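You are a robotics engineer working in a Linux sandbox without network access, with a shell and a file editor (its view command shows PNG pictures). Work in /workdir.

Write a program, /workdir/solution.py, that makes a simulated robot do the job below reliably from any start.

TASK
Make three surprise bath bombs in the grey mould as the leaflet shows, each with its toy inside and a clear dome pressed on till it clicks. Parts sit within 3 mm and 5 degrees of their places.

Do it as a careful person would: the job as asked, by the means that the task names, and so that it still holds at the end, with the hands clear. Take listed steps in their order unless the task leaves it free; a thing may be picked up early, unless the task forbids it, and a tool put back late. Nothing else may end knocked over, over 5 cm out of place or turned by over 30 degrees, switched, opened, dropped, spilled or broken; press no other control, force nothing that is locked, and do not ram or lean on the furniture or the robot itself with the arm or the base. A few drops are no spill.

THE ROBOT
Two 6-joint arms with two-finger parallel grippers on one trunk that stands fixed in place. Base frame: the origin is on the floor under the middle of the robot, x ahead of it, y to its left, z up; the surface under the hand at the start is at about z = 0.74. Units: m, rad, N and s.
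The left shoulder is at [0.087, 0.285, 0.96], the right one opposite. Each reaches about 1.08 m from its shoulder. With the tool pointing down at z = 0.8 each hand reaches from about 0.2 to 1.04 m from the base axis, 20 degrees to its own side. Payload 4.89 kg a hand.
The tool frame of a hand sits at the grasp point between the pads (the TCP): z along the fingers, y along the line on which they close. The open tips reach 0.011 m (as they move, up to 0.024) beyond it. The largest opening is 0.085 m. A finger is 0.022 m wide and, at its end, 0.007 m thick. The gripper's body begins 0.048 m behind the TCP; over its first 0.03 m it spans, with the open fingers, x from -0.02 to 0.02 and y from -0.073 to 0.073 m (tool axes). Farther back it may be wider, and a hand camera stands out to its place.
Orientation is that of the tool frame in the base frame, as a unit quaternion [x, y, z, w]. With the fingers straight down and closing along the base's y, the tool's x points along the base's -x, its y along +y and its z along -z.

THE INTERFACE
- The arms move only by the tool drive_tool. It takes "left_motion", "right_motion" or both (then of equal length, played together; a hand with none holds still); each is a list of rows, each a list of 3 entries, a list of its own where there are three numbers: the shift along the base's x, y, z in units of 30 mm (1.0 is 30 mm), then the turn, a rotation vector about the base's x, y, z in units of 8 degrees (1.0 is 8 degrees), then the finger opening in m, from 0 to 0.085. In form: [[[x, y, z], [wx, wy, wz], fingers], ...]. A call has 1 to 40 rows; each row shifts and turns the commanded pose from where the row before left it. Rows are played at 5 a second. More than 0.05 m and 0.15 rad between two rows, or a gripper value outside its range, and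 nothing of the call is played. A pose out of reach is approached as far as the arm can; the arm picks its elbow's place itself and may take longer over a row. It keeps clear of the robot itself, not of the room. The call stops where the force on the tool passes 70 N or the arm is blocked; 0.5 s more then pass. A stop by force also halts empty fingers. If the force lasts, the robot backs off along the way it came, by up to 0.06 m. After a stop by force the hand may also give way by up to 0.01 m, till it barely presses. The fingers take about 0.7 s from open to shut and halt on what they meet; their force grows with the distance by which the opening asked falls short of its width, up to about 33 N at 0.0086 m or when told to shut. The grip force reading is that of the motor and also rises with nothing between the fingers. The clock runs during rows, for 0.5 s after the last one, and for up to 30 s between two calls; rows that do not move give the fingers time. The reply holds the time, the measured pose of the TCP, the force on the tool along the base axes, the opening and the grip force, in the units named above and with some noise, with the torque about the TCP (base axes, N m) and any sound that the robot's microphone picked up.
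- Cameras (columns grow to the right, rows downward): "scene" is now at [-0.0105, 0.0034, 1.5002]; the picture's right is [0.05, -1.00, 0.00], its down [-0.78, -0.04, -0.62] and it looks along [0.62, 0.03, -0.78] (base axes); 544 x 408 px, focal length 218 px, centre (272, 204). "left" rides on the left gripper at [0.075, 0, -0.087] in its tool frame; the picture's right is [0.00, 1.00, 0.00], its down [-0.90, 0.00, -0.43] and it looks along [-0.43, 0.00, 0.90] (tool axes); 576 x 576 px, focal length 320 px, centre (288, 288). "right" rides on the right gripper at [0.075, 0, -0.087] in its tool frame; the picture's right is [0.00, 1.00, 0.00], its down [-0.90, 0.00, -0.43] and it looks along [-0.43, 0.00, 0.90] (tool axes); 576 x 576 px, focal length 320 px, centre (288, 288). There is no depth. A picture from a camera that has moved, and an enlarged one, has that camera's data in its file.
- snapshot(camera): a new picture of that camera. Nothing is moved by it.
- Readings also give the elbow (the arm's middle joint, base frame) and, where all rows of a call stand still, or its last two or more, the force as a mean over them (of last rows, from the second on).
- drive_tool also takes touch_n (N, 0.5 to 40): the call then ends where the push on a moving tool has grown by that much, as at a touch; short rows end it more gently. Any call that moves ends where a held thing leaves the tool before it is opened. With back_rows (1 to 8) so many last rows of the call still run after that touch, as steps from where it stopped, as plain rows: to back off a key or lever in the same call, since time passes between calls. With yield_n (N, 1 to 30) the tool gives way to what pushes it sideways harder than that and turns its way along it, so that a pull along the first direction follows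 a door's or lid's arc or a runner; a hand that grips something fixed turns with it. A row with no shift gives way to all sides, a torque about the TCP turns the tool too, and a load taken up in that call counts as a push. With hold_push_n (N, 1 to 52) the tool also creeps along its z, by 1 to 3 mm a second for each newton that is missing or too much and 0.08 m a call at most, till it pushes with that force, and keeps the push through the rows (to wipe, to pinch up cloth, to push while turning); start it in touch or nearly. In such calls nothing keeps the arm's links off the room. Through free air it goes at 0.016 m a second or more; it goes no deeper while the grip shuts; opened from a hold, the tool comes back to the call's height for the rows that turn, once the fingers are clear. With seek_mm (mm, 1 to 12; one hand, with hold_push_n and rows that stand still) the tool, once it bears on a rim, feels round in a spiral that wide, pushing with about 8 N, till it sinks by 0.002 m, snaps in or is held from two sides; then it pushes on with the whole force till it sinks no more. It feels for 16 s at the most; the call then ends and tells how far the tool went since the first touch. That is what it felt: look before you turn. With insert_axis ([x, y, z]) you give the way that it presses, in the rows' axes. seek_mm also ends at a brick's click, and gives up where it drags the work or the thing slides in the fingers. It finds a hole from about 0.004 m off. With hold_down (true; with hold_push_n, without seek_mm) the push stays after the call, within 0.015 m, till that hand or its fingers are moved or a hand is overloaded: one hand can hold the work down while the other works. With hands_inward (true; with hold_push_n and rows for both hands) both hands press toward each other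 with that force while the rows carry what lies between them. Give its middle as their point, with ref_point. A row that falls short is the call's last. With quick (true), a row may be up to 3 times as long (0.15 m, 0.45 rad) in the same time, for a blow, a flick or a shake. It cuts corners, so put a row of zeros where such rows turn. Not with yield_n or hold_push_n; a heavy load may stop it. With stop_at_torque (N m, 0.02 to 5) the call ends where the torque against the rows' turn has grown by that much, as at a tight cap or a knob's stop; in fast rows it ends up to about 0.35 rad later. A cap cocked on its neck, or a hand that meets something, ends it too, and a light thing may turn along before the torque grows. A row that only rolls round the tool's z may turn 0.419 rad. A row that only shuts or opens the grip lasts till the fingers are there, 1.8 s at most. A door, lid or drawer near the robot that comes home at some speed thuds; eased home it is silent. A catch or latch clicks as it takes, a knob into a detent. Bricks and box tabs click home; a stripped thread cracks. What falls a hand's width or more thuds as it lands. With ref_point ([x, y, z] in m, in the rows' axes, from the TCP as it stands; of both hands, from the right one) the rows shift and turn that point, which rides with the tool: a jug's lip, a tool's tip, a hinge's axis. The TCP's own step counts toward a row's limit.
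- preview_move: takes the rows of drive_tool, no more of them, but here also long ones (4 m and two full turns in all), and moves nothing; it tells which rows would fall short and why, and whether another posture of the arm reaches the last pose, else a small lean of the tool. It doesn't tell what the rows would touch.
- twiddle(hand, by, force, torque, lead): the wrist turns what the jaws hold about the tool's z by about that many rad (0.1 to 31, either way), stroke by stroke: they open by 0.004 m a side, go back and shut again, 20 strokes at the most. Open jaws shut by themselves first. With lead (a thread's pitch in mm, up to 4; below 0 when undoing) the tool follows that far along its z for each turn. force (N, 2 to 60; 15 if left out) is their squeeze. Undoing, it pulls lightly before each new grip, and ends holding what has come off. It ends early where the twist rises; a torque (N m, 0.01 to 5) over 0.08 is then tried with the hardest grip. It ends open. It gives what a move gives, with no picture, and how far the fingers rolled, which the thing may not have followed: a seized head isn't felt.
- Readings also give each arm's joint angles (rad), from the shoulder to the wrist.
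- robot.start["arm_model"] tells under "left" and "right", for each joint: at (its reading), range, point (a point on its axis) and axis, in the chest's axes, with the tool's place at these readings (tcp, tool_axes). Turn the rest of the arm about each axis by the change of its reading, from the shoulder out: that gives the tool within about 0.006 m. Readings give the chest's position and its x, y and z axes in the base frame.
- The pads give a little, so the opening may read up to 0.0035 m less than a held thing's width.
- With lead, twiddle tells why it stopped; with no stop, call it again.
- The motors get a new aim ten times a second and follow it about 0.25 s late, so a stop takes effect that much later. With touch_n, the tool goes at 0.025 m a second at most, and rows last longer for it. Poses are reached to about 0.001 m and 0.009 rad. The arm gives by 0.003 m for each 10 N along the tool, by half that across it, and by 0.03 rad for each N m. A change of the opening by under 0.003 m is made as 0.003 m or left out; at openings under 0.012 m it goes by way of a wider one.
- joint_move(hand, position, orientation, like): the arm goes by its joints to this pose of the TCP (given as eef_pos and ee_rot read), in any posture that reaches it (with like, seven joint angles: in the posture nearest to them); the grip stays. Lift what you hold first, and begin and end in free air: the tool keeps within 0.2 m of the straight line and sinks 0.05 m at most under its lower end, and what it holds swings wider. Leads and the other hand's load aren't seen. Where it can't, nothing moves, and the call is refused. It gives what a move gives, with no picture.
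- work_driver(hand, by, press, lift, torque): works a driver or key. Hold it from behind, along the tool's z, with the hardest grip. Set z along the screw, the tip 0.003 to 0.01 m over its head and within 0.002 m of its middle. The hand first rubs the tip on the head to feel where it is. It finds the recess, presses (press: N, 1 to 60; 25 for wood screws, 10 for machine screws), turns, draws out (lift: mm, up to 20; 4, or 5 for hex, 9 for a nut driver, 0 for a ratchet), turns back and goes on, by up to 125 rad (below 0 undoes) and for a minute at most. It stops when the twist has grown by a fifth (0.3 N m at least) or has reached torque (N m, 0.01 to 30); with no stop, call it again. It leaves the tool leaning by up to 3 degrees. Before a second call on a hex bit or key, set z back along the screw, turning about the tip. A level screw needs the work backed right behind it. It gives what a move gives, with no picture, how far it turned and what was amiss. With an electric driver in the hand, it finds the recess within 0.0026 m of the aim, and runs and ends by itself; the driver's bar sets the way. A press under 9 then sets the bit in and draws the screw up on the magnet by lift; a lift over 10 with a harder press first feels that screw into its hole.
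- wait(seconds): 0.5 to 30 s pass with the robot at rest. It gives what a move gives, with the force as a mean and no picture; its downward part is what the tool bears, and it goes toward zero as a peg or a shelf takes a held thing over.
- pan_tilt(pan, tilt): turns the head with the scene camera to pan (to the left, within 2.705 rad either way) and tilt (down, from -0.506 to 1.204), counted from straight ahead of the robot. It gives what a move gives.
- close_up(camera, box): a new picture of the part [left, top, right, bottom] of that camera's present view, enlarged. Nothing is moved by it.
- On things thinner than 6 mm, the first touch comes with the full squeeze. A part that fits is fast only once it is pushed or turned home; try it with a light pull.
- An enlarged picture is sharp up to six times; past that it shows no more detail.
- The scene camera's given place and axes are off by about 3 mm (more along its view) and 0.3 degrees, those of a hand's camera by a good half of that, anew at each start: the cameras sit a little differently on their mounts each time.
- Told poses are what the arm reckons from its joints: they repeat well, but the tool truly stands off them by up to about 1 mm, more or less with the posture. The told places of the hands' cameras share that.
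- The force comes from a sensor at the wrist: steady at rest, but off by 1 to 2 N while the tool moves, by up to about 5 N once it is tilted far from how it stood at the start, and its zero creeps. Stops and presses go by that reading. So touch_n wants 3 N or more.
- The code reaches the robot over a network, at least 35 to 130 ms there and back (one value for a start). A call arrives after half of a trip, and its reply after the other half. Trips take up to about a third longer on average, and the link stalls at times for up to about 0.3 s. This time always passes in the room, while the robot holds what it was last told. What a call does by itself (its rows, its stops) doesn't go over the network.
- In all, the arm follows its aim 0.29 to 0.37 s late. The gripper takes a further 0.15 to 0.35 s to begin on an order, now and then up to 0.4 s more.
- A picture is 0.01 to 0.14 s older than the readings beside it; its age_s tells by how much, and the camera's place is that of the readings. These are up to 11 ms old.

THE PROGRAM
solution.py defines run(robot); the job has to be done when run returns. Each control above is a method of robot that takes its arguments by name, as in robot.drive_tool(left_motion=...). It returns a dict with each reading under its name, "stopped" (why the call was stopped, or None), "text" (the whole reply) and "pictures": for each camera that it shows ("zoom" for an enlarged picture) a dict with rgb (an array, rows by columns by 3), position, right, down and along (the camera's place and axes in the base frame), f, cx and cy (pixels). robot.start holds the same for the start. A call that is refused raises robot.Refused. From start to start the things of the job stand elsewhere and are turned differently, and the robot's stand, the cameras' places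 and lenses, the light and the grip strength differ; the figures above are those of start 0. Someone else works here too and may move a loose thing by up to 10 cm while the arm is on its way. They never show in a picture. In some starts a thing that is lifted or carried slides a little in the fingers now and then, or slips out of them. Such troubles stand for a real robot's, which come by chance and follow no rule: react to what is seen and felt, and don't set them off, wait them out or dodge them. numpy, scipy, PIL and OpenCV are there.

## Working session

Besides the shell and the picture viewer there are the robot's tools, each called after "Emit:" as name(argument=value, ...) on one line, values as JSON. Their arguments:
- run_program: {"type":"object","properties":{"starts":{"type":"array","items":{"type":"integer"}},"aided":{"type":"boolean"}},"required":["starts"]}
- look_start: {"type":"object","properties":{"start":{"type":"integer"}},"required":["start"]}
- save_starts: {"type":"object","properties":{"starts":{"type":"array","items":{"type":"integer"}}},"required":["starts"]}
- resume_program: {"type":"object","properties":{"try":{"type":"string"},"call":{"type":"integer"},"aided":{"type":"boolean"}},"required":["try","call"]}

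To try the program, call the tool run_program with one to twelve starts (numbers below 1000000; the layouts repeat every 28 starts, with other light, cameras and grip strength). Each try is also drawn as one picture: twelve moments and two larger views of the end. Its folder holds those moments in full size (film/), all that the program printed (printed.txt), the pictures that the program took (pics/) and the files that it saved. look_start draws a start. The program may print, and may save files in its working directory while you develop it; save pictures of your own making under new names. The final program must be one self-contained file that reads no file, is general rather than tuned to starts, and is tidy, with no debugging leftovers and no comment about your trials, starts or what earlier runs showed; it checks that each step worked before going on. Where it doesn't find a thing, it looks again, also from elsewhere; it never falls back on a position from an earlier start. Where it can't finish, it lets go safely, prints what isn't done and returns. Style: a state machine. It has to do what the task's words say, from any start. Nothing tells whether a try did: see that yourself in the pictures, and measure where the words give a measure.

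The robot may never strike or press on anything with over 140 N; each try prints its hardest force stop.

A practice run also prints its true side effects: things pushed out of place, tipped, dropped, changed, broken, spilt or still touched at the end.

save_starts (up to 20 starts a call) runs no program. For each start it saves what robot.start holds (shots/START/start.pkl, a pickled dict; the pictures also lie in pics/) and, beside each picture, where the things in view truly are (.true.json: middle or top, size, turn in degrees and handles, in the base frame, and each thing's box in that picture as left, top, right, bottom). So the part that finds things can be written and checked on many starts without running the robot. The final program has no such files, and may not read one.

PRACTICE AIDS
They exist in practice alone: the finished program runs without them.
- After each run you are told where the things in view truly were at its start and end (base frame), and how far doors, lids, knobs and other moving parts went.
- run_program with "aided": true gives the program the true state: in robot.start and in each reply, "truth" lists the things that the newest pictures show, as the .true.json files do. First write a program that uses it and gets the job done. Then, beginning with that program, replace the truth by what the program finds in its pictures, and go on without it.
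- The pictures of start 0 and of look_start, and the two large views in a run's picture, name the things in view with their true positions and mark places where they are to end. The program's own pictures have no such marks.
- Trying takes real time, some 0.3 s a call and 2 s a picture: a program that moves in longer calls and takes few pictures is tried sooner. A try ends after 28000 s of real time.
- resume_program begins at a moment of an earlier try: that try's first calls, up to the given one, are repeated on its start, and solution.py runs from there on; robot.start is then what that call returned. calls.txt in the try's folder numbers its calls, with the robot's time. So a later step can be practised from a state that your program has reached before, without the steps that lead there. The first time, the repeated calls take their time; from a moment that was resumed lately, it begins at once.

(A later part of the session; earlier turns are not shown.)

```bash
cd /workdir; cat src/4_job.py
```

```text
# ---------------------------------------------------------------- the job

Step = namedtuple("Step", "hand part cup below")
Seating = namedtuple("Seating", "level lead force jam follows")

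# For each kind of part: its foot's level over the table when seated, the last way that is felt
# slowly, the force that ends it, how far short of the seat a touch means that it has caught, and
# how much its seat goes by the shell below rather than by the cup.
SEATING = {LOWER: Seating(7.5, 8, 4, 3.5, 0), UPPER: Seating(31.5, 7, 5, 2.2, 1), DOME: Seating(12.7, 8, 8, 1.6, 0),
           **{shape: Seating(19.5, 11, 3, 3.0, 0.5) for shape in TOYS.values()}}
CLEAR = TABLE + 73
NUDGES = np.concatenate([[np.zeros(3)], circle(1.4, count=6)[0], circle(2.6, count=12)[0]])
TRIES = 7


class Job:
    """The state machine: each state is a method that returns the next one."""

    def __init__(self, robot):
        self.left, self.right = Hand(robot, "left", 1), Hand(robot, "right", -1)
        self.scene, self.steps, self.step, self.grip = None, [], None, None
        self.failures, self.pressed, self.barred, self.missed = Counter(), set(), [], []

    @property
    def hand(self):
        return self.step.hand

    @property
    def part(self):
        return self.step.part

    def run(self):
        state = self.survey
        while state:
            try:
                state = state()
            except (Trouble, self.left.robot.Refused) as trouble:
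                print(f"{self.part.name if self.step else 'survey'}: {trouble}")
                self.failures[self.step] += 1
                state = self.recover if self.step and self.failures[self.step] < 2 * TRIES else self.finish

    # ---- moves and looks that the states share

    def travel(self, hand, goal):
        """Goes to a pose by a way that keeps the hand and its load over everything on the table."""
        cloud, behind, step = hand.cloud(), self.scene.behind, 20.0 if hand.held else 35.0
        room = min(8, *(behind(pose(cloud)).min() for pose in (hand.pose, goal))) - 2
        stops = [hand.pose]
        for pose in [hand.pose] * 2 + hand.way(hand.pose, goal, 0.9 * step):
            lift = max(0, CLEAR - pose(cloud)[:, 2].min())
            while lift < 150 and behind(pose(cloud) + Z * lift).min() < room:
                lift += 10
            stops.append(pose.moved(Z * lift))
        stops += [stops[-1], goal]
        hand.follow([pose for a, b in zip(stops, stops[1:]) for pose in hand.way(a, b, step)])

    def park(self, hand):
        rest = Pose((400, hand.side * 480, 1030), pointing_down(0))
        if norm(hand.pose.p - rest.p) > 20:
            self.travel(hand, rest)

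    def let_go(self, opening):
        hand = self.hand
        self.part.pose, hand.held = hand.pose @ hand.held.pose, None
        hand.fingers(opening)
        hand.shift(-APPROACH * hand.pose.axis, 15)

    def screens(self, *left_out):
        """The things that may hide others from a camera."""
        things = [self.scene.mould] + [part for part in self.scene.seated if part.shape is not DOME]
        return [thing for thing in things if thing not in left_out]

    def search(self):
        """Looks over the table from one place after another till the part turns up."""
        hand, scene = self.hand, self.scene
        hand.fingers(hand.OPEN)
        x, y = np.clip(hand.pose.p[0], scene.back - 200, scene.back - 60), hand.pose.p[1]
        places = [(x, y)] + [(scene.back - back, hand.side * out) for back in (70, 170) for out in (300, 450, 100, -120)]
        for x, y in places:
            self.travel(hand, hand.viewpoint(np.array([x, y, TABLE]), 0, 10, 330))
            view = hand.snapshot()
            scene.refresh([view], barred=self.barred)
            scene.refresh([view], [part for part in scene.parts if part is not self.part], self.barred, strict=False)
            if self.part.pose:
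                return
        self.barred.clear()
        self.failures[self.step] += 2
        raise Trouble("not found")

    def follow_mould(self, view, in_the_way=()):
        """Measures the mould anew; returns whether it is still about where it was."""
        mould = self.scene.mould
        screens = self.screens(mould) + list(in_the_way)
        pose, support = refine(MOULD, mould.pose, [view], (3, 3, 0.01, 0.01, 0.01, 2), (4, 2.5, 2, 2), screens)
        if support > 0.6:
            self.scene.place_mould(pose)
        return support > 0.6

    def search_mould(self):
        hand, scene = self.hand, self.scene
        x, y, _ = scene.mould.centre
        for yaw, aside in ((0, 0), (60, -80), (-60, 80)):
            self.travel(hand, hand.viewpoint(np.array([x, y + aside, TABLE]), yaw, -5, 380))
            view = hand.snapshot()
            chart = Chart([view], TABLE + MOULD.TOP)
            pose = find_mould(chart, chart.CELLS[..., 0] < scene.back)
            if pose:
                scene.place_mould(pose)
                if self.follow_mould(view):
                    return
        raise Trouble("the mould is not to be seen")

    def seat(self):
        """The pose in which the part belongs."""
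        place = MOULD.CUPS[self.step.cup] + Z * SEATING[self.part.shape].level
        return self.scene.mould.pose @ Pose(place, turn(Z, TOY_HEADING))

    def off_seat(self, pose):
        return pose(self.part.shape.centre) - self.seat()(self.part.shape.centre)

    def sits(self, pose):
        """Whether the part is down in its seat; a toy may stand anywhere on its shell's floor."""
        off = self.off_seat(pose)
        return abs(off[2]) < 3 and pose.tilt < 4 and norm(off[:2]) < (8 if self.part.colour in TOYS else 2.8)

    def accept(self, pose):
        """Notes a part that sits and gives the next state; a toy may still have to be set right."""
        part, seat, off = self.part, self.seat(), self.off_seat(pose) * (1, 1, 0)
        part.pose = Pose(seat.p + off, turn(Z, pose.yaw))
        if part.colour in TOYS:
            if norm(off) > 1.3 + 0.2 * self.failures[self.step] or abs(wrap(pose.yaw - seat.yaw)) > 3:
                return self.adjust
        self.scene.seated[part] = self.scene.mould.pose.inverse() @ part.pose
        return self.next_step

    # ---- states

    def survey(self):
        hands, views = (self.left, self.right), []
        for x, out in ((590, 290), (650, 200), (520, 360)):
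            for hand in hands:
                hand.go(Pose((x, hand.side * out, 1090), pointing_down(0)))
                views.append(hand.snapshot())
            chart = Chart(views, TABLE + 9)
            boards = [pose for pose in (find_board(chart, views, hand.side) for hand in hands) if pose]
            if len(boards) == 2:
                back = find_leaflet_foot(Chart(views, TABLE), max(pose.p[0] for pose in boards) + BOARD.HALF[0])
                mould = find_mould(chart, chart.CELLS[..., 0] < back)
                if mould:
                    self.scene = Scene([Thing("board", BOARD, pose=pose) for pose in boards],
                                       Thing("mould", MOULD, pose=mould), back)
                    self.list_steps()
                    self.scene.refresh(views)
                    return self.calibrate
        raise Trouble("the boards and the mould are not to be seen")

    def list_steps(self):
        lowers = [Thing(f"{row[0]} lower shell", LOWER, row[0]) for row in RECIPE]
        toys = [Thing(row[1], TOYS[row[1]], row[1]) for row in RECIPE]
        uppers = [Thing(f"{row[2]} upper shell", UPPER, row[2]) for row in RECIPE]
        domes = [Thing(f"dome for the {row[0]} cup", DOME) for row in RECIPE]
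        layers = (lowers, toys, uppers, domes)
        self.scene.parts = lowers + uppers + domes + toys
        self.steps = [Step(hand, layers[level][cup], cup, tuple(layer[cup] for layer in layers[:level]))
                      for level, hand in enumerate((self.left, self.right) * 2) for cup in range(3)]

    def calibrate(self):
        """Finds each camera's true place from the pads, then looks at its side of the table again."""
        scene = self.scene
        for hand, board in zip((self.right, self.left), scene.boards[::-1]):
            offsets = []
            for opening, yaw in ((70, 0), (50, 0), (66, 40), (54, -40), (60, 80)):
                hand.fingers(opening)
                self.travel(hand, hand.viewpoint(board.centre, yaw, 36, 190))
                picture = hand.robot.snapshot(camera=hand.name)["pictures"][hand.name]
                offset, support = camera_error(View(picture, hand.pose, None), hand.width)
                if support > 0.85:
                    offsets.append(offset)
                if len(offsets) == 2:
                    break
            hand.camera_offset = np.mean(offsets, 0) if offsets else np.zeros(3)
            hand.fingers(hand.OPEN)
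            self.travel(hand, hand.viewpoint(board.centre - Y * hand.side * 60, 0, 6, 360))
            view = hand.snapshot()
            board.pose = refine(BOARD, board.pose, [view], (5, 5, 0.01, 0.01, 0.01, 3), (6, 4, 2, 2)).pose
            scene.place_mould(refine(MOULD, scene.mould.pose, [view], (5, 5, 0.01, 0.01, 0.01, 3), (7, 4, 2, 2)).pose)
            scene.refresh([view])
            if hand is self.right:
                self.park(hand)
        return self.next_step

    def next_step(self):
        seated = self.scene.seated
        for step in self.steps:
            done = step.part in (self.pressed if step.part.shape is DOME else seated)
            if not done and self.failures[step] < TRIES and all(part in seated for part in step.below):
                if step != self.step:
                    self.barred, self.missed = [], []
                self.step = step
                self.park(self.left if step.hand is self.right else self.right)
                return self.press if step.part in seated else self.locate
        return self.finish

    def locate(self):
        """Measures the part in close-ups from two sides."""
        hand, part, scene = self.hand, self.part, self.scene
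        searched = not part.pose
        if searched:
            self.search()
        hand.fingers(hand.OPEN)
        near, views = part.centre, []
        in_mould = scene.mould.distance(near) < 25
        for yaw in sorted((-40, 40), key=lambda a: abs(a - sum(hand.wrist(hand.pose)))):
            self.travel(hand, hand.viewpoint(near, yaw, 22 if in_mould and part.colour in TOYS else 36, TABLE + 192 - near[2]))
            views.append(hand.close_up((near, part.shape.radius * 1.25 + 14)))
        measure = measure_toy if part.colour in TOYS else measure_round
        pose, support = measure(part, near, views, self.screens())
        if support < 0.66:
            part.pose = None
            if searched:
                self.barred.append(near)
                raise Trouble("what was seen is not the part")
            return self.locate
        if part.shape is not DOME and self.sits(pose):
            return self.accept(pose)
        if pose.tilt < 3:
            pose = pose.turned(swing(pose.axis, Z), pose(part.shape.centre))
        part.pose = scene.rest(part.shape, pose, unit(sum(unit(near - view.eye) for view in views)))
        if part.shape in (LOWER, UPPER) and pose.tilt < 3 and support > 0.85 and not in_mould:
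            hand.camera_offset = hand.camera_offset + Z * 0.8 * (pose.p[2] - part.pose.p[2])
            part.pose = Pose((*pose.p[:2], part.pose.p[2]), pose.R)
        return self.approach

    def approach(self):
        """Chooses a grip, goes to stand over the part and looks whether all is still as it was."""
        hand, part, scene = self.hand, self.part, self.scene
        for _ in range(3):
            grips = (grip for _, grip in plan_grips(scene, hand, part, self.seat(), self.missed))
            self.grip = grip = next((g for g in grips if hand.can_reach(part.pose @ g.hold.pose.inverse())), None)
            if not grip:
                raise Trouble("out of reach")
            tool = part.pose @ grip.hold.pose.inverse()
            cost = room_cost(scene, hand, tool, grip.hold, grip.opening, part)
            if cost > 45:
                raise Trouble("no room for the hand")
            self.travel(hand, tool.moved(-APPROACH * tool.axis))
            view, zoom = hand.snapshot(), hand.close_up((part.centre, part.shape.radius + 12))
            pose, support = find_again(part, zoom, self.screens())
            if support < 0.38 or norm(pose.p - part.pose.p) > 3:
                part.pose = None
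                scene.refresh([view])
                raise Trouble("it has been moved")
            part.pose = pose
            scene.refresh([view], [part])
            if room_cost(scene, hand, tool, grip.hold, grip.opening, part) < cost + 4:
                break
        return self.grasp

    def take(self, hold, opening):
        """Comes down round the part and shuts the fingers on it."""
        hand, part = self.hand, self.part
        tool = part.pose @ hold.pose.inverse()
        hand.fingers(opening)
        hand.go(tool.moved(-45 * tool.axis))
        if hand.feel(tool, 5, 4)["stopped"] and norm(hand.pose.p - tool.p) > 2.5:
            raise Trouble("a finger met something")
        hand.fingers(hold.squeeze)
        if abs(hand.width - hold.width) > 2.6:
            raise Trouble("the grip missed")
        in_hand = hand.pose.inverse() @ part.pose
        hand.held = hold._replace(pose=hold.pose.moved((in_hand.p - hold.pose.p) * (1, 0, 1)))

    def grasp(self):
        self.missed.append(self.grip.hold)
        self.take(self.grip.hold, self.grip.opening)
        self.missed.pop()
        self.part.pose = None
        self.hand.shift(Z * 25, 6)
        return self.put_down if self.grip.put_down else self.aim

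    def put_down(self):
        """Sets the held part down on a free place, from where it is taken afresh."""
        hand, hold = self.hand, self.hand.held
        rest, opening = self.grip.put_down or Pose(), round(hold.width) + 12
        options = plan_put_down(self.scene, hand, self.part, hold, opening, rest)
        tool = next((tool for cost, tool in options if cost < 45 and hand.can_reach(tool)), None)
        if not tool:
            raise Trouble("no place to set it down")
        self.travel(hand, tool.moved(Z * 30))
        if not hand.feel(tool.moved(Z * 5), 4, 4)["stopped"]:
            hand.feel(tool.moved(-Z * 2), 3, 0.7)
        self.let_go(opening)
        self.failures[self.step] += 0.5
        return self.next_step

    def aim(self):
        """Carries the part to its cup and measures both, the one in the hand and what lies below."""
        hand, part, scene, below = self.hand, self.part, self.scene, self.step.below
        for looked_round in (False, True):
            spin, opening, tool = plan_seating(scene, hand, part, self.seat(), below)
            hover = tool.moved(-30 * unit(tool.R[:, 0] * (1, 1, 0)))
            self.travel(hand, hover.moved(Z * (CLEAR - hover(hand.cloud())[:, 2].min())))
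            load = Thing(part.name, part.shape, pose=hand.pose @ hand.held.pose)
            in_the_way = [load] if part.shape is not DOME else []
            if self.follow_mould(hand.snapshot(), in_the_way):
                break
            if looked_round:
                raise Trouble("the mould cannot be made out")
            self.search_mould()
        seat = self.seat()
        view = hand.close_up((load.centre, part.shape.radius + 9), (seat(Z * 8), 30))
        self.measure_load(view)
        aside = np.zeros(3)
        for base in below[-1:] if part.shape is DOME else below[::-1]:
            screens = self.screens(base) + in_the_way
            pose, support = find_again(base, view, screens)
            if support < 0.4 or colour_share(base, pose, [view], screens) < 0.3:
                del scene.seated[base]
                raise Trouble(f"the {base.name} is not in its place")
            trust = np.clip((support - 0.5) * 2.5, 0, 0.8)
            aside = (trust * pose.p + (1 - trust) * base.pose.p - seat.p) * (1, 1, 0)
        tool = seat @ Pose(R=turn(Z, spin)) @ hand.held.pose.inverse()
        return lambda: self.set_in(tool, aside, opening)

    def measure_load(self, view):
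        """Corrects where the part sits between the pads."""
        hand, shape = self.hand, self.part.shape
        expected, best = hand.pose @ hand.held.pose, Fit(None, 0.0)
        fine = (1.8, 1.8) if shape is DOME else (1, 0.6, 0.6)      # a dome gives in the grip
        for sink, tip in product((0, 5, 10), (0, 20, -20)):
            start = expected.turned(turn(hand.pose.R[:, 1], tip), hand.pose(Z * 15)).moved(sink * hand.pose.axis)
            start = slide_onto(shape, start, [view], 6)
            fit = refine(shape, start, [view], (4, 2, 4, 4, 12, 5), (2.5, 1.8, *fine), frame=hand.pose.R)
            if fit.support > best.support + 0.02:
                best = fit
            if best.support > 0.85:
                break
        if best.support < 0.55:
            raise Trouble("it cannot be made out in the hand")
        if abs((best.pose.p - expected.p) @ hand.pose.axis) < 2.2 and angle_between(best.pose.axis, expected.axis) < 6:
            best = refine(shape, best.pose, [view], (2, 1, 0.25, 1, 1.5, 2), fine, frame=hand.pose.R, anchor=expected)
        hand.held = hand.held._replace(pose=hand.pose.inverse() @ best.pose)
        if angle_between(best.pose.axis, expected.axis) > 25:
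            raise Trouble("it has tipped in the hand")

    def set_in(self, tool, aside, opening):
        """Lowers the part into its seat by feel, a little to one side where it catches.

        The shell below lies so much aside of the cup's middle. The part comes down in line with that
        shell, lest it be brushed and tipped, and ends as far aside as its kind of seat asks.
        """
        hand, part = self.hand, self.part
        seating, beyond, shorts = SEATING[part.shape], 1.5, []
        if part.colour in TOYS:
            lip = self.step.below[0].pose.p[2] + LOWER.height
            tips = tool(gripper(round(hand.width)).cloud)[:, 2].min()
            tool, beyond = tool.moved(Z * max(0, lip + 1 - tips)), 0
        hand.go(Pose((*(tool.p + aside)[:2], hand.pose.p[2]), tool.R), 20)
        hand.clicked = False
        for nudge in NUDGES:
            entry, goal = tool.moved(nudge + aside), tool.moved(nudge + aside * seating.follows)
            if not hand.feel(entry.moved(Z * seating.lead), 6, 4)["stopped"]:
                way = [goal.moved(Z * height) for height in np.arange(seating.lead, -beyond - 0.35, -0.7)]
                hand.drive(way[:1] + way, touch_n=seating.force)
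            if part.shape is DOME and seating.jam < hand.pose.p[2] - goal.p[2] < seating.lead:
                hand.drive([hand.pose], hold_push_n=8, seek_mm=3)
            shorts.append(hand.pose.p[2] - goal.p[2])
            if shorts[-1] < np.clip(np.median(shorts) - 1.8, seating.jam, seating.jam + 1.5):
                self.let_go(opening)
                return self.check
            hand.go(Pose((*hand.pose.p[:2], max(hand.pose.p[2] + 3, goal.p[2] + seating.lead)), tool.R))
        raise Trouble("it does not go in")

    def check(self):
        """Looks whether the part sits as it should; one that does not is set right or taken again."""
        hand, part = self.hand, self.part
        centre, is_toy = self.seat()(part.shape.centre), part.colour in TOYS
        hand.fingers(hand.OPEN)
        self.travel(hand, hand.viewpoint(centre, sum(hand.wrist(hand.pose)), 10 if is_toy else 30, TABLE + 195 - centre[2]))
        if not self.follow_mould(hand.snapshot(), [part] * (part.shape is not DOME)):
            self.search_mould()
            raise Trouble("the mould has been moved")
        seat, best = self.seat(), Fit(None, -1.0)
        centre = seat(part.shape.centre)
        view = hand.close_up((centre, part.shape.radius + 14))
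        for yaw in (0, 12, -12) if is_toy else (0,):
            start = slide_level(part.shape, seat.turned(turn(Z, yaw), centre), view, 7, self.screens())
            fit = refine(part.shape, start, [view], (2, 2, 1.5 if part.shape is DOME else 0.3, 4, 4, 8),
                         screens=self.screens())
            best = max(best, fit, key=lambda fit: fit.support)
            if best.support > 0.85:
                break
        if part.shape is DOME and best.support < 0.75:
            return self.accept(seat)        # it was felt to go down, and the press will tell
        if best.support < 0.6 or not self.sits(best.pose):
            raise Trouble("it does not sit right")
        return self.accept(best.pose)

    def adjust(self):
        """Takes a toy in its shell by the head and sets it in the middle, facing the right way."""
        hand, seat = self.hand, self.seat()
        self.failures[self.step] += 0.5
        if self.failures[self.step] > TRIES:
            raise Trouble("it will not stay in the middle")
        hold = min(head_holds(self.part.shape), key=lambda hold: sum(
            posture_cost(hand, pose @ hold.pose.inverse()) for pose in (self.part.pose, seat)))
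        self.grip = Grip(hold, 32, None)
        self.travel(hand, (self.part.pose @ hold.pose.inverse()).moved(Z * APPROACH))
        self.take(hold, 32)
        tool = seat @ hand.held.pose.inverse()
        hand.shift(Z * 2.5, 1.5)
        hand.go(tool.moved(Z * 2.5), 1.5)
        hand.feel(tool, 3, 0.7)
        self.let_go(26)
        return self.check

    def press(self):
        """Pushes on the dome's top with shut fingers till it clicks."""
        hand, part = self.hand, self.part
        hand.fingers(0)
        top = Pose(part.pose.p + Z * (DOME.height + tip_reach(0)), pointing_down(sum(hand.wrist(hand.pose))))
        self.travel(hand, top.moved(Z * 16))
        for force in (24, 32, 40):
            hand.go(top.moved(Z * 4))
            hand.feel(top.moved(-Z * 18), force, 0.8)
            hand.drive([top.moved(Z * 16)])
            if hand.clicked:
                self.pressed.add(part)
                return self.next_step
        del self.scene.seated[part]
        raise Trouble("no click")

    def recover(self):
        """Gets the hand free and empty again after a trouble."""
        hand = self.hand
        if hand.held:
            return self.put_down
        if hand.asked < hand.width - 1:
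            hand.fingers(min(hand.OPEN, round(hand.width) + 12))
        if hand.pose(hand.cloud())[:, 2].min() < CLEAR - 10:
            for way in (-hand.pose.axis, Z, unit(X + Z)):
                if not hand.drive(hand.way(hand.pose, hand.pose.moved(APPROACH * way), 15))["stopped"]:
                    break
        return self.next_step

    def finish(self):
        for hand in (self.left, self.right):
            try:
                if hand.held:
                    hand.feel(hand.pose.moved(-Z * 150), 4, 4)
                    self.let_go(hand.OPEN)
                if self.scene:
                    self.park(hand)
            except (Trouble, hand.robot.Refused) as trouble:
                print(f"{hand.name} hand: {trouble}")
        seated = self.scene.seated if self.scene else {}
        missing = [step.part.name for step in self.steps
                   if step.part not in (self.pressed if step.part.shape is DOME else seated)]
        if self.steps and not missing:
            print("All three bath bombs are made.")
        else:
            print("Not done:", ", ".join(missing) or "everything")


def run(robot):
    Job(robot).run()
```

```bash
cd /workdir; cat src/1_shapes.py; cat dev/wrap.py; cat dev/build.sh
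```

```text
"""Makes three surprise bath bombs in the grey mould.

The hand cameras find each part by its colour and measure it by fitting its shape to the
edges in close-ups. The left hand sets the shells, the right hand the toys and the domes.
Lengths are in mm and angles in degrees.
"""
from collections import Counter, namedtuple
from functools import cached_property, lru_cache
from heapq import heappop, heappush
from itertools import islice, product

import cv2
import numpy as np
from scipy import ndimage
from scipy.spatial.transform import Rotation

TABLE = 740.0
X, Y, Z = np.eye(3)


# ---------------------------------------------------------------- geometry

def norm(v):
    return np.linalg.norm(v, axis=-1)


def unit(v):
    v = np.asarray(v, float)
    return v / (norm(v)[..., None] + 1e-12)


def turn(axis, angle):
    return Rotation.from_rotvec(np.radians(angle) * unit(axis)).as_matrix()


def turn_vector(R):
    return np.degrees(Rotation.from_matrix(R).as_rotvec())


def angle_between(a, b):
    return float(np.degrees(np.arccos(np.clip(unit(a) @ unit(b), -1, 1))))


def swing(a, b):
    """The shortest rotation that takes direction a to direction b."""
    return turn(np.cross(a, b) + 1e-9 * X, angle_between(a, b))


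def across(direction):
    """Two unit vectors that make a right-handed frame with the direction."""
    first = unit(np.cross(direction, (0.31, 0.53, 0.79)))
    return first, np.cross(unit(direction), first)


def wrap(angle):
    return (angle + 180) % 360 - 180


def circle(radius, centre=(0, 0, 0), count=48):
    """Points and tangents of a level circle."""
    a = np.linspace(0, 2 * np.pi, count, endpoint=False)
    out = np.stack([np.cos(a), np.sin(a), 0 * a], 1)
    return centre + radius * out, np.cross(Z, out)


def segment(a, b, count):
    """Points and tangents of a straight line."""
    return np.linspace(a, b, count + 2)[1:-1], np.tile(unit(np.subtract(b, a)), (count, 1))


def rectangle(half_x, half_y, z, count):
    corners = [(sx * half_x, sy * half_y, z) for sx, sy in ((1, 1), (-1, 1), (-1, -1), (1, -1))]
    return joined([segment(corners[i - 1], corners[i], count) for i in range(4)])


def joined(pairs):
    return tuple(np.concatenate(column) for column in zip(*pairs))


def along_loop(corners, step):
    """Evenly spaced points round a closed polygon, with the side that each lies on."""
    corners = np.asarray(corners, float)
    sides = np.roll(corners, -1, 0) - corners
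    ends = np.cumsum(norm(sides))
    s = np.arange(0, ends[-1], step)
    i = np.searchsorted(ends, s, side="right")
    return corners[i] + unit(sides[i]) * (s - ends[i] + norm(sides[i]))[:, None], sides[i]


def box_distance(points, low, high):
    d = np.maximum(np.subtract(low, points), np.subtract(points, high))
    return norm(np.maximum(d, 0)) + np.minimum(d.max(-1), 0)


class Pose:
    """Position and rotation of a frame; calling it maps points out of that frame."""

    def __init__(self, p=(0, 0, 0), R=np.eye(3)):
        self.p, self.R = np.array(p, float), R

    def __call__(self, points):
        return np.asarray(points, float) @ self.R.T + self.p

    def __matmul__(self, other):
        return Pose(self(other.p), self.R @ other.R)

    def local(self, points):
        return (np.asarray(points, float) - self.p) @ self.R

    def inverse(self):
        return Pose(-self.p @ self.R, self.R.T)

    def moved(self, shift):
        return Pose(self.p + shift, self.R)

    def turned(self, R, pivot):
        return Pose(pivot + R @ (self.p - pivot), R @ self.R)

    @property
    def axis(self):
        return self.R[:, 2]

    @property
    def tilt(self):
        return angle_between(self.axis, Z)

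    @property
    def yaw(self):
        level = swing(self.axis, Z) @ self.R
        return float(np.degrees(np.arctan2(level[1, 0], level[0, 0])))


# ---------------------------------------------------------------- shapes
# A shape has its origin at the middle of its foot. outline(eye) gives the points and
# tangents of the edges seen from there, distance(points) how far points lie outside it.

class Round:
    """A body of revolution, given by its section as (radius, height) corners."""

    def __init__(self, section, creases=(), rim=None):
        self.section, self.creases, self.rim = np.array(section, float), creases, rim
        self.radius, self.height = self.section.max(0)
        self.centre = Z * self.height / 2
        self.skin = np.concatenate([circle(r, Z * z, 96)[0] for r, z in section if r > 0])
        self.cloud = self.skin[::4]

    @cached_property
    def _field(self):
        solid = np.zeros((800, 800), np.uint8)
        for side in (1, -1):
            corners = np.round((self.section * (side, 1) + (80, 50)) * 5).astype(np.int32)
            cv2.fillPoly(solid, [corners], 1)
        return (ndimage.distance_transform_edt(1 - solid) - ndimage.distance_transform_edt(solid)) / 5

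    def distance(self, points):
        at = np.stack([points[..., 2] + 50, norm(points[..., :2]) + 80]) * 5
        row, column = np.clip(at + 0.5, 0, 799).astype(int)
        return self._field[row, column]

    def outline(self, eye):
        sight = unit(self.centre - eye)
        rays = self.skin - eye
        flat = rays @ np.transpose(across(sight)) / (rays @ sight)[:, None]
        hull = cv2.convexHull(np.float32(flat * 1000), returnPoints=False)[:, 0]
        points, tangents = along_loop(self.skin[hull], 2.0)
        edges = [(points, unit(tangents))]
        for r, z in self.creases:
            points, tangents = circle(r, Z * z)
            seen = ~shaded(self, points, eye)
            edges.append((points[seen], tangents[seen]))
        if self.rim:
            r, thickness = self.rim
            points, tangents = circle(r, Z * thickness, 60)
            out = unit(np.cross(tangents, points - eye)) * thickness
            edges += [(points + out, tangents), (points - out, tangents)]
        return joined(edges)


class Toy:
    """A figure of ellipsoids (centre, radii, pitch, of the body's colour), paired where y > 0.

    It rests and is gripped like an eight-sided prism that tapers above its shoulder.
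    """

    HALF = np.array([11.5, 8.5])
    SHOULDER, height, radius = 14.0, 21.0, 14.5
    centre = Z * 10
    cloud = np.array([(sx * x * scale, sy * y * scale, z) for z, scale in ((0, 1), (7, 1), (14, 1), (21, 0.6))
                      for x, y in ((11.5, 3.5), (4.8, 8.5)) for sx in (1, -1) for sy in (1, -1)])

    def __init__(self, shift, blobs):
        blobs = [((x + shift, y * side, z), *rest) for (x, y, z), *rest in blobs
                 for side in ((1, -1) if y else (1,))]
        self.centres = np.array([b[0] for b in blobs], float)
        self.squeeze = np.array([turn(Y, b[2]).T / np.array(b[1])[:, None] for b in blobs])
        self.coloured = np.array([b[3] for b in blobs])

    def distance(self, points):
        return np.minimum(box_distance(points, (*-self.HALF, 0), (*self.HALF, self.SHOULDER)),
                          box_distance(points, (-8, -6, 0), (8, 6, self.height)))

    def outline(self, eye):
        edges = []
        for i, (centre, squeeze) in enumerate(zip(self.centres, self.squeeze)):
            stretch, seen_from = np.linalg.inv(squeeze), squeeze @ (eye - centre)
            frame = stretch @ np.transpose([*across(seen_from), unit(seen_from)])
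            lift = 1 / norm(seen_from)
            points, tangents = circle(np.sqrt(1 - lift ** 2), Z * lift, int(8 + 3 * np.linalg.norm(stretch)))
            edges.append((points @ frame.T + centre, unit(tangents @ frame.T), np.full(len(points), i)))
        points, tangents, owner = joined(edges)
        start = (points - self.centres[:, None]) @ self.squeeze.transpose(0, 2, 1)
        way = (eye - points) @ self.squeeze.transpose(0, 2, 1)
        nearest = np.clip(-(start * way).sum(-1) / (way * way).sum(-1), 0, 1)
        covered = norm(start + nearest[..., None] * way) < 1.03
        covered[owner, np.arange(len(owner))] = False
        seen = ~covered.any(0)
        return points[seen], tangents[seen]

    def paint(self, origins, way):
        """Whether parallel rays from these origins meet the body's colour first."""
        start = (origins - self.centres[:, None]) @ self.squeeze.transpose(0, 2, 1)
        way = (self.squeeze @ way)[:, None]
        a, b = (way * way).sum(-1), (start * way).sum(-1)
        root = b * b - a * ((start * start).sum(-1) - 1)
        depth = np.where(root > 0, (-b - np.sqrt(np.abs(root))) / a, np.inf)
        return (root > 0).any(0) & self.coloured[depth.argmin(0)]

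    @cached_property
    def portraits(self):
        """The toy's colour patch from all round: view axes, the patch's middle, the patch."""
        i = np.arange(360) + 0.5
        z, a = 1 - i / 180, i * np.pi * (3 - 5 ** 0.5)
        ways = np.stack([np.sqrt(1 - z * z) * np.cos(a), np.sqrt(1 - z * z) * np.sin(a), z], 1)
        frames, middles, patches = [], [], []
        for way in ways:
            frame = np.transpose([*across(way), way])
            grid = PATCH @ frame.T
            middle = self.centre + grid[self.paint(self.centre + grid, way)].mean(0)
            frames.append(frame)
            middles.append(middle)
            patches.append(soften(self.paint(middle + grid, way)))
        return np.array(frames), np.array(middles), np.array(patches)


class Mould:
    """The plate with three cups; a dot of colour lies before each."""

    HALF, TOP, FLOOR, RING = np.array([125.0, 46.0]), 11.5, 7.5, 17.5
    CUPS = [np.array([x, 6.0, 0.0]) for x in (-80, 0, 80)]
    DOTS = [np.array([x, -35.0, 12.0]) for x in (-80, 0, 80)]
    centre, radius = Z * TOP, 135.0
    _edges = joined([rectangle(*HALF + 0.9, TOP, 30)] + [circle(7.35, dot, 20) for dot in DOTS]
                    + [circle(22.4, cup + Z * 17.5, 40) for cup in CUPS])

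    def outline(self, eye):
        return self._edges

    def distance(self, points):
        r = np.min([norm((points - cup)[..., :2]) for cup in self.CUPS], 0)
        plate = box_distance(points, (*-self.HALF, -20), (*self.HALF, self.TOP))
        ring = box_distance(np.stack([r, points[..., 2]], -1), (22.4, 0), (25.4, self.RING))
        return np.minimum(np.maximum(plate, np.minimum(22.4 - r, points[..., 2] - self.FLOOR)), ring)


class Board:
    HALF, TOP = np.array([100.0, 132.0]), 7.5
    centre, radius = Z * TOP, 166.0

    def outline(self, eye):
        return rectangle(*self.HALF, self.TOP, 30)

    def distance(self, points):
        return box_distance(points, (*-self.HALF, -20), (*self.HALF, self.TOP))


class Gripper:
    """The hand at one opening, in the tool frame."""

    centre = np.zeros(3)

    def __init__(self, opening):
        a, t = opening / 2, tip_reach(opening)
        fingers = [(-11, 11, [(a, t), (a + 7, t), (a + 7, t - 38), (a, t - 38)]),
                   (-9, 9, [(a + 7, t - 6), (a + 14.5, t - 6), (a + 14.5, t - 45), (a + 7, t - 45)]),
                   (-19, 19, [(a, t - 39), (a + 16, t - 38), (min(a + 34, 73), t - 52),
                              (73, -80), (73, -97), (6, -97)])]
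        self.prisms = [(x0, x1, np.multiply(section, (side, 1))) for x0, x1, section in fingers for side in (1, -1)]
        self.prisms += [(x0, x1, [(-y, z0), (y, z0), (y, z1), (-y, z1)]) for x0, x1, y, z0, z1 in (
            (-16, 16, 35, -56, -108),       # palm
            (38, 102, 15, -88, -130),       # camera
            (-55, -27, 18, -90, -130),      # connector
            (-38, 38, 38, -104, -230))]     # body and wrist
        self.opening, self.tip = opening, t

    @property
    def in_view(self):
        """The corners of each piece that the hand's own camera sees."""
        return [np.array([(x, *corner) for x in (x0, x1) for corner in section])
                for x0, x1, section in self.prisms[:7]]

    @cached_property
    def cloud(self):
        points = []
        for i, (x0, x1, section) in enumerate(self.prisms):
            step = 7 if i < 4 else 16
            loop = np.concatenate([section, along_loop(section, step)[0], [np.mean(section, 0)]])
            points += [np.insert(loop, 0, x, 1) for x in np.linspace(x0, x1, 2 + int((x1 - x0) / step))]
        return np.concatenate(points)

    def outline(self, eye):
        """The edges of the two pads that stand out best; their corners are rounded."""
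        edges, t, r = [], self.tip, 4.75
        a = np.linspace(0.1, 1.5, 8)
        for side in (1, -1):
            y = side * (self.opening / 2 + 0.3)
            near = np.array([11 - r + r * np.cos(np.pi / 6), y, t - r / 2])
            edges += [segment((-11, y, t - r), (-11, y, t - 26), 16),
                      segment((r - 11, y, t), (11 - r, y, t), 12),
                      segment(near + Y * side * 0.5, near + Y * side * 6.5, 10),
                      (np.stack([r - 11 - r * np.cos(a), y + 0 * a, t - r + r * np.sin(a)], 1),
                       np.stack([np.sin(a), 0 * a, np.cos(a)], 1))]
        return joined(edges)


def tip_reach(opening):
    """How far the fingertips stand beyond the tool point."""
    return 11 + (np.sqrt(57.15 ** 2 - (opening / 2 - 4.9) ** 2) - 43) * 0.94


@lru_cache(maxsize=None)
def gripper(opening):
    return Gripper(opening)


def shaded(shape, points, eye):
    """Which points the shape hides from the eye, all in the shape's frame."""
    steps = np.geomspace(1, 110, 22)[:, None, None]
    return (shape.distance(points + steps * unit(eye - points)) < -0.35).any(0)


def soften(patch):
    side = int(len(PATCH) ** 0.5)
    return cv2.GaussianBlur(np.float32(patch).reshape(side, side), (0, 0), 0.7).ravel()


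PATCH = np.array([(u, v, 0) for v, u in product(np.linspace(-16, 16, 41), repeat=2)])
BOWL = [(0, 0), (12, 0), (15.5, 2), (17.7, 4), (19.6, 6), (20.9, 8), (22.1, 10), (23, 12),
        (23.45, 14), (24, 16), (24, 24)]
LOWER = Round(BOWL + [(18.5, 24), (17.2, 27.5), (15, 27.5), (15, 12), (0, 12)],
              creases=[(24, 24), (14.9, 27.5), (14.9, 12)])
UPPER = Round([(r, 24 - z) for r, z in BOWL] + [(18.6, 0), (17, 4), (15, 4), (15, 12), (0, 12)],
              creases=[(24, 0), (18.6, 0)])
DOME = Round([(0, 0), (27.55, 0), (28.85, 1.3), (27.35, 2.6), (27.35, 29), (26.7, 35.1), (23.4, 42.2),
              (17.3, 47.7), (8.5, 50.2), (0, 51)], rim=(27.55, 1.3))
DUCK = Toy(-1, [((0, 0, 6), (11, 8.5, 6), 0, True), ((5, 0, 15.5), (5.5, 5.5, 5.5), 0, True),
                ((-8.5, 0, 10.5), (4, 3.5, 2.5), 40, True), ((10.6, 0, 14.6), (3.4, 3, 1.35), 0, False),
                ((8.2, 3.8, 17.3), (1, 1, 1), 0, False)])
FISH = Toy(2, [((1, 0, 9), (9.5, 7.5, 8.5), 0, True), ((0, 0, 17.6), (5.5, 1.5, 3.9), 0, True),
               ((-10.5, 0, 12.55), (4.5, 1.5, 3), 40, True), ((-10.5, 0, 6.6), (4.5, 1.5, 3), -40, True),
               ((-1, 5.1, 1.5), (4, 4, 1.3), 0, True), ((7, 5, 11.5), (1.1, 1.1, 1.1), 0, False)])
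FROG = Toy(-1, [((0, 0, 7), (10, 8.5, 7), 0, True), ((5, 0, 13), (7, 8, 5), 0, True),
                ((-3, 7, 4), (5.5, 2.5, 4), 0, True), ((8, 6, 1.5), (3, 2, 1.5), 0, True),
                ((6, 4.5, 18.3), (2.8, 2.8, 2.8), 0, False), ((7.9, 4.6, 18.4), (1.3, 1.3, 1.3), 0, False)])
MOULD, BOARD = Mould(), Board()


class Thing:
    """Something on the table, with the pose in which it was last seen."""

    def __init__(self, name, shape, colour=None, pose=None):
        self.name, self.shape, self.colour, self.pose = name, shape, colour, pose

    @property
    def centre(self):
        return self.pose(self.shape.centre)

    def distance(self, points):
        return self.shape.distance(self.pose.local(points))



# ======== practice logging (never part of the final file)
import pickle, time, sys, os
np.set_printoptions(precision=1, suppress=True, linewidth=200)
_LOG = open("log.txt", "w"); _ST = dict(t=0, truth=[], n=0, state="", job=None, last=None, calls=0)
def _log(*a): print("%4.0f #%d" % (_ST["t"], _ST["calls"]), *a, file=_LOG, flush=True)
_print = print
def print(*a, **k):
    if "file" not in k:
        _log("PRINT", *a)
        if str(a[0]).startswith("   "): return
        a = ("%.0f" % _ST["t"],) + a
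    _print(*a, **k)
class _Spy:
    def __init__(s, r): s.r = r; s.start = r.start; s.Refused = r.Refused
    def __getattr__(s, n):
        def call(**k):
            out = getattr(s.r, n)(**k); _ST["t"] = out.get("time_s", _ST["t"]); _ST["calls"] += 1
            if out.get("truth") is not None: _ST["truth"] = out["truth"]; _track(out["truth"])
            if n == "drive_tool":
                h = "left" if "left_motion" in k else "right"; _ST["last"] = out
                snd = [l for l in out["text"].splitlines() if l.startswith("heard")]
                if out["stopped"] or snd or "touch_n" in k and _ST["state"] != "grasp":
                    _log("   drive", np.array(out[h + "_eef_pos"]) * 1000, "F", out[h + "_contact_force"], "w %.1f" % (out[h + "_width"] * 1000), (out["stopped"] or "")[:110], snd or "")
            return out
        return call
_CUPS = [{}, {}, {}]
def _track(T):
    M = [t for t in T if "cup mould" in t["name"]]
    if not M: return
    m = Pose(np.array(M[0]["centre"]) * 1000, turn(Z, M[0]["yaw"]))
    for cup, rec in zip(MOULD.CUPS, _CUPS):
        now = {}
        for t in T:
            kind = {"lower": "L", "upper": "U", "tiny ": "T", "mould": "D"}.get(t["name"][:5])
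            d = m.local(np.array(t["centre"]) * 1000) - cup
            if kind and norm(d[:2]) < 14 and t["centre"][2] < 0.792: now[kind] = (norm(d[:2]), round(t["centre"][2] * 1000), t.get("tilt"), wrap(t["yaw"] - M[0]["yaw"]), t["name"][9:])
        rec.update(now)
        if "T" in now and "L" in rec: rec["ref"] = rec["L"][3]
def _verdict(spy):
    if spy.snapshot(camera="scene").get("truth") is None: return
    out = []
    for rec, row in zip(_CUPS, RECIPE):
        bad = [(k, rec.get(k)) for k, z in zip("LTUD", (761, 770, 783, 777)) if k not in rec or rec[k][0] > 2.6 or abs(rec[k][1] - z) > 0 or rec[k][2] > 1]
        if "T" in rec and "ref" in rec: out.append("%s %.1fmm %+.0f%+.0f" % (rec["T"][4], rec["T"][0], wrap(rec["T"][3] + 30), wrap(rec["L"][3] - rec["ref"])))
        if bad: out.append("BAD %s" % bad)
    print("VERDICT", " | ".join(out))
def _true(shape, pose):
    key = {LOWER: "lower", UPPER: "upper", DOME: "mould dome", DUCK: "duck", FISH: "fish", FROG: "frog", MOULD: "cup mould"}.get(shape)
    T = [t for t in _ST["truth"] if key and key in t["name"]]
    if not T: return ""
    c = pose(Z * 10.5 if isinstance(shape, Toy) else Z * 8.75 if shape is MOULD else shape.centre); t = min(T, key=lambda t: norm(np.array(t["centre"]) * 1000 - c))
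    return "err %s true t%s y%s" % (c - np.array(t["centre"]) * 1000, t.get("tilt"), t.get("yaw"))
def _save(tag, views, shape, pose, screens=()):
    ims = []
    for v in views:
        im = np.uint8(v.raw * 255 * (0.6 + 0.4 * v.clear[..., None]))
        for p in v.project(v.outline(shape, pose, screens)[0]): cv2.circle(im, (int(p[0] * 16), int(p[1] * 16)), 18, (255, 0, 255), -1, cv2.LINE_AA, 4)
        ims.append(im)
    _ST["n"] += 1; cv2.imwrite("f%03d_%s.jpg" % (_ST["n"], tag), np.hstack(ims)[..., ::-1]); return "f%03d" % _ST["n"]
_depth = [0]
def _wrapfit(f, get):
    def g(*a, **k):
        _depth[0] += 1
        try: fit = f(*a, **k)
        finally: _depth[0] -= 1
        shape, views, screens = get(*a, **k)
        if not _depth[0] and not isinstance(shape, Gripper):
            _log("   fit", _save(_ST["state"], views, shape, fit.pose, screens), type(shape).__name__, fit.pose.p, "t%.1f y%.1f s%.2f" % (fit.pose.tilt, fit.pose.yaw, fit.support), _true(shape, fit.pose))
        return fit
    return g
refine = _wrapfit(refine, lambda shape, pose, views, slack, reaches=0, screens=(), **k: (shape, views, screens))
measure_round = _wrapfit(measure_round, lambda thing, near, views, screens=(), **k: (thing.shape, views, screens))
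measure_toy = _wrapfit(measure_toy, lambda thing, near, views, screens=(), **k: (thing.shape, views, screens))
def _state(name):
    f = getattr(Job, name)
    def g(self, *a, **k):
        _ST["state"] = name
        if name == "next_step": _dump(self)
        if name not in ("next_step",): _log(name.upper(), self.part.name if self.step else "", ("w %.1f" % self.hand.width) if self.step else "")
        if name == "grasp":
            t = self.part.pose @ self.grip.hold.pose.inverse()
            _log("   tool", t.p, "lean %.0f roll %.0f open %d width %.0f room %.1f" % (angle_between(t.axis, -Z), self.hand.wrist(t)[1], self.grip.opening, self.grip.hold.width, room_cost(self.scene, self.hand, t, self.grip.hold, self.grip.opening, self.part)), "turning" if self.grip.put_down else "")
        if name == "set_in": _log("   goal", a[0].p, "aside", a[1][:2], "lean %.1f" % angle_between(a[0].axis, -Z), "held", self.hand.held.pose.p, "planned", self.grip.hold.pose.p)
        out = f(self, *a, **k)
        if name == "calibrate": _log("   offsets", self.left.camera_offset, self.right.camera_offset, "back", self.scene.back, [(p.name[:8], p.pose and p.pose.p.round()) for p in self.scene.parts])
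        return out
    setattr(Job, name, g)
for _n in ("survey calibrate next_step locate approach grasp put_down aim set_in check adjust press recover finish search search_mould").split():
    if hasattr(Job, _n): _state(_n)
_accept = Job.accept
def _acc(self, pose):
    c = self.seat().p
    _log("   off", self.off_seat(pose), "%.1f %.1f" % (wrap(pose.yaw - self.seat().yaw) * (self.part.colour in TOYS), pose.tilt), "cam", self.hand.camera_offset,
         [(t["name"][:5], round(t["centre"][2] * 1000), t.get("tilt")) for t in _ST["truth"] if norm(np.array(t["centre"][:2]) * 1000 - c[:2]) < 5])
    return _accept(self, pose)
Job.accept = _acc
_find = find_again
def find_again(thing, view, screens):
    _depth[0] += 1
    try: fit = _find(thing, view, screens)
    finally: _depth[0] -= 1
    _log("   fit", _save(_ST["state"], [view], thing.shape, fit.pose, screens), type(thing.shape).__name__, fit.pose.p, "t%.1f y%.1f s%.2f" % (fit.pose.tilt, fit.pose.yaw, fit.support), _true(thing.shape, fit.pose))
    return fit
_RESUME = None; _EXP = None
_NAMED = "LOWER UPPER DOME DUCK FISH FROG MOULD BOARD".split()
class _P(pickle.Pickler):
    def persistent_id(s, o):
        if isinstance(o, _Spy): return "robot"
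        if isinstance(o, type) and globals().get(o.__name__) is o and o.__module__ == Job.__module__: return o.__name__
        for n in _NAMED:
            if o is globals()[n]: return n
def _dump(job):
    for h in (job.left, job.right): h.lens.rgb = h.lens.raw = h.lens.clear = None
    with open("state_%d.pkl" % _ST["calls"], "wb") as f: _P(f).dump((job, _ST["calls"], _ST["t"]))
def _load(path, spy):
    class U(pickle.Unpickler):
        def persistent_load(s, n): return spy if n == "robot" else globals()[n]
    job, _ST["calls"], _ST["t"] = U(open(path, "rb")).load()
    for h in (job.left, job.right): h.gains = getattr(h, 'gains', 1)
    job.missed = []
    return job
def run(robot):
    t0 = time.time(); spy = _Spy(robot)
    if _RESUME:
        job = _load(_RESUME, spy); job.survey = job.next_step
    else: job = Job(spy)
    (_EXP or Job.run)(job); _verdict(spy)

#!/bin/bash
# build.sh [final | [state.pkl|-] [experiment.py]]
cd /workdir
cat src/[0-9]*.py > solution.py
if [ "$1" != final ]; then
  cat dev/wrap.py >> solution.py
  [ -n "$1" ] && [ "$1" != - ] && echo "_RESUME = '/workdir/$1'" >> solution.py
  [ -n "$2" ] && cat $2 >> solution.py
fi
python3 -c "import ast;ast.parse(open('solution.py').read())" && python3 -m pyflakes solution.py 2>/dev/null | head; wc -l solution.py
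```

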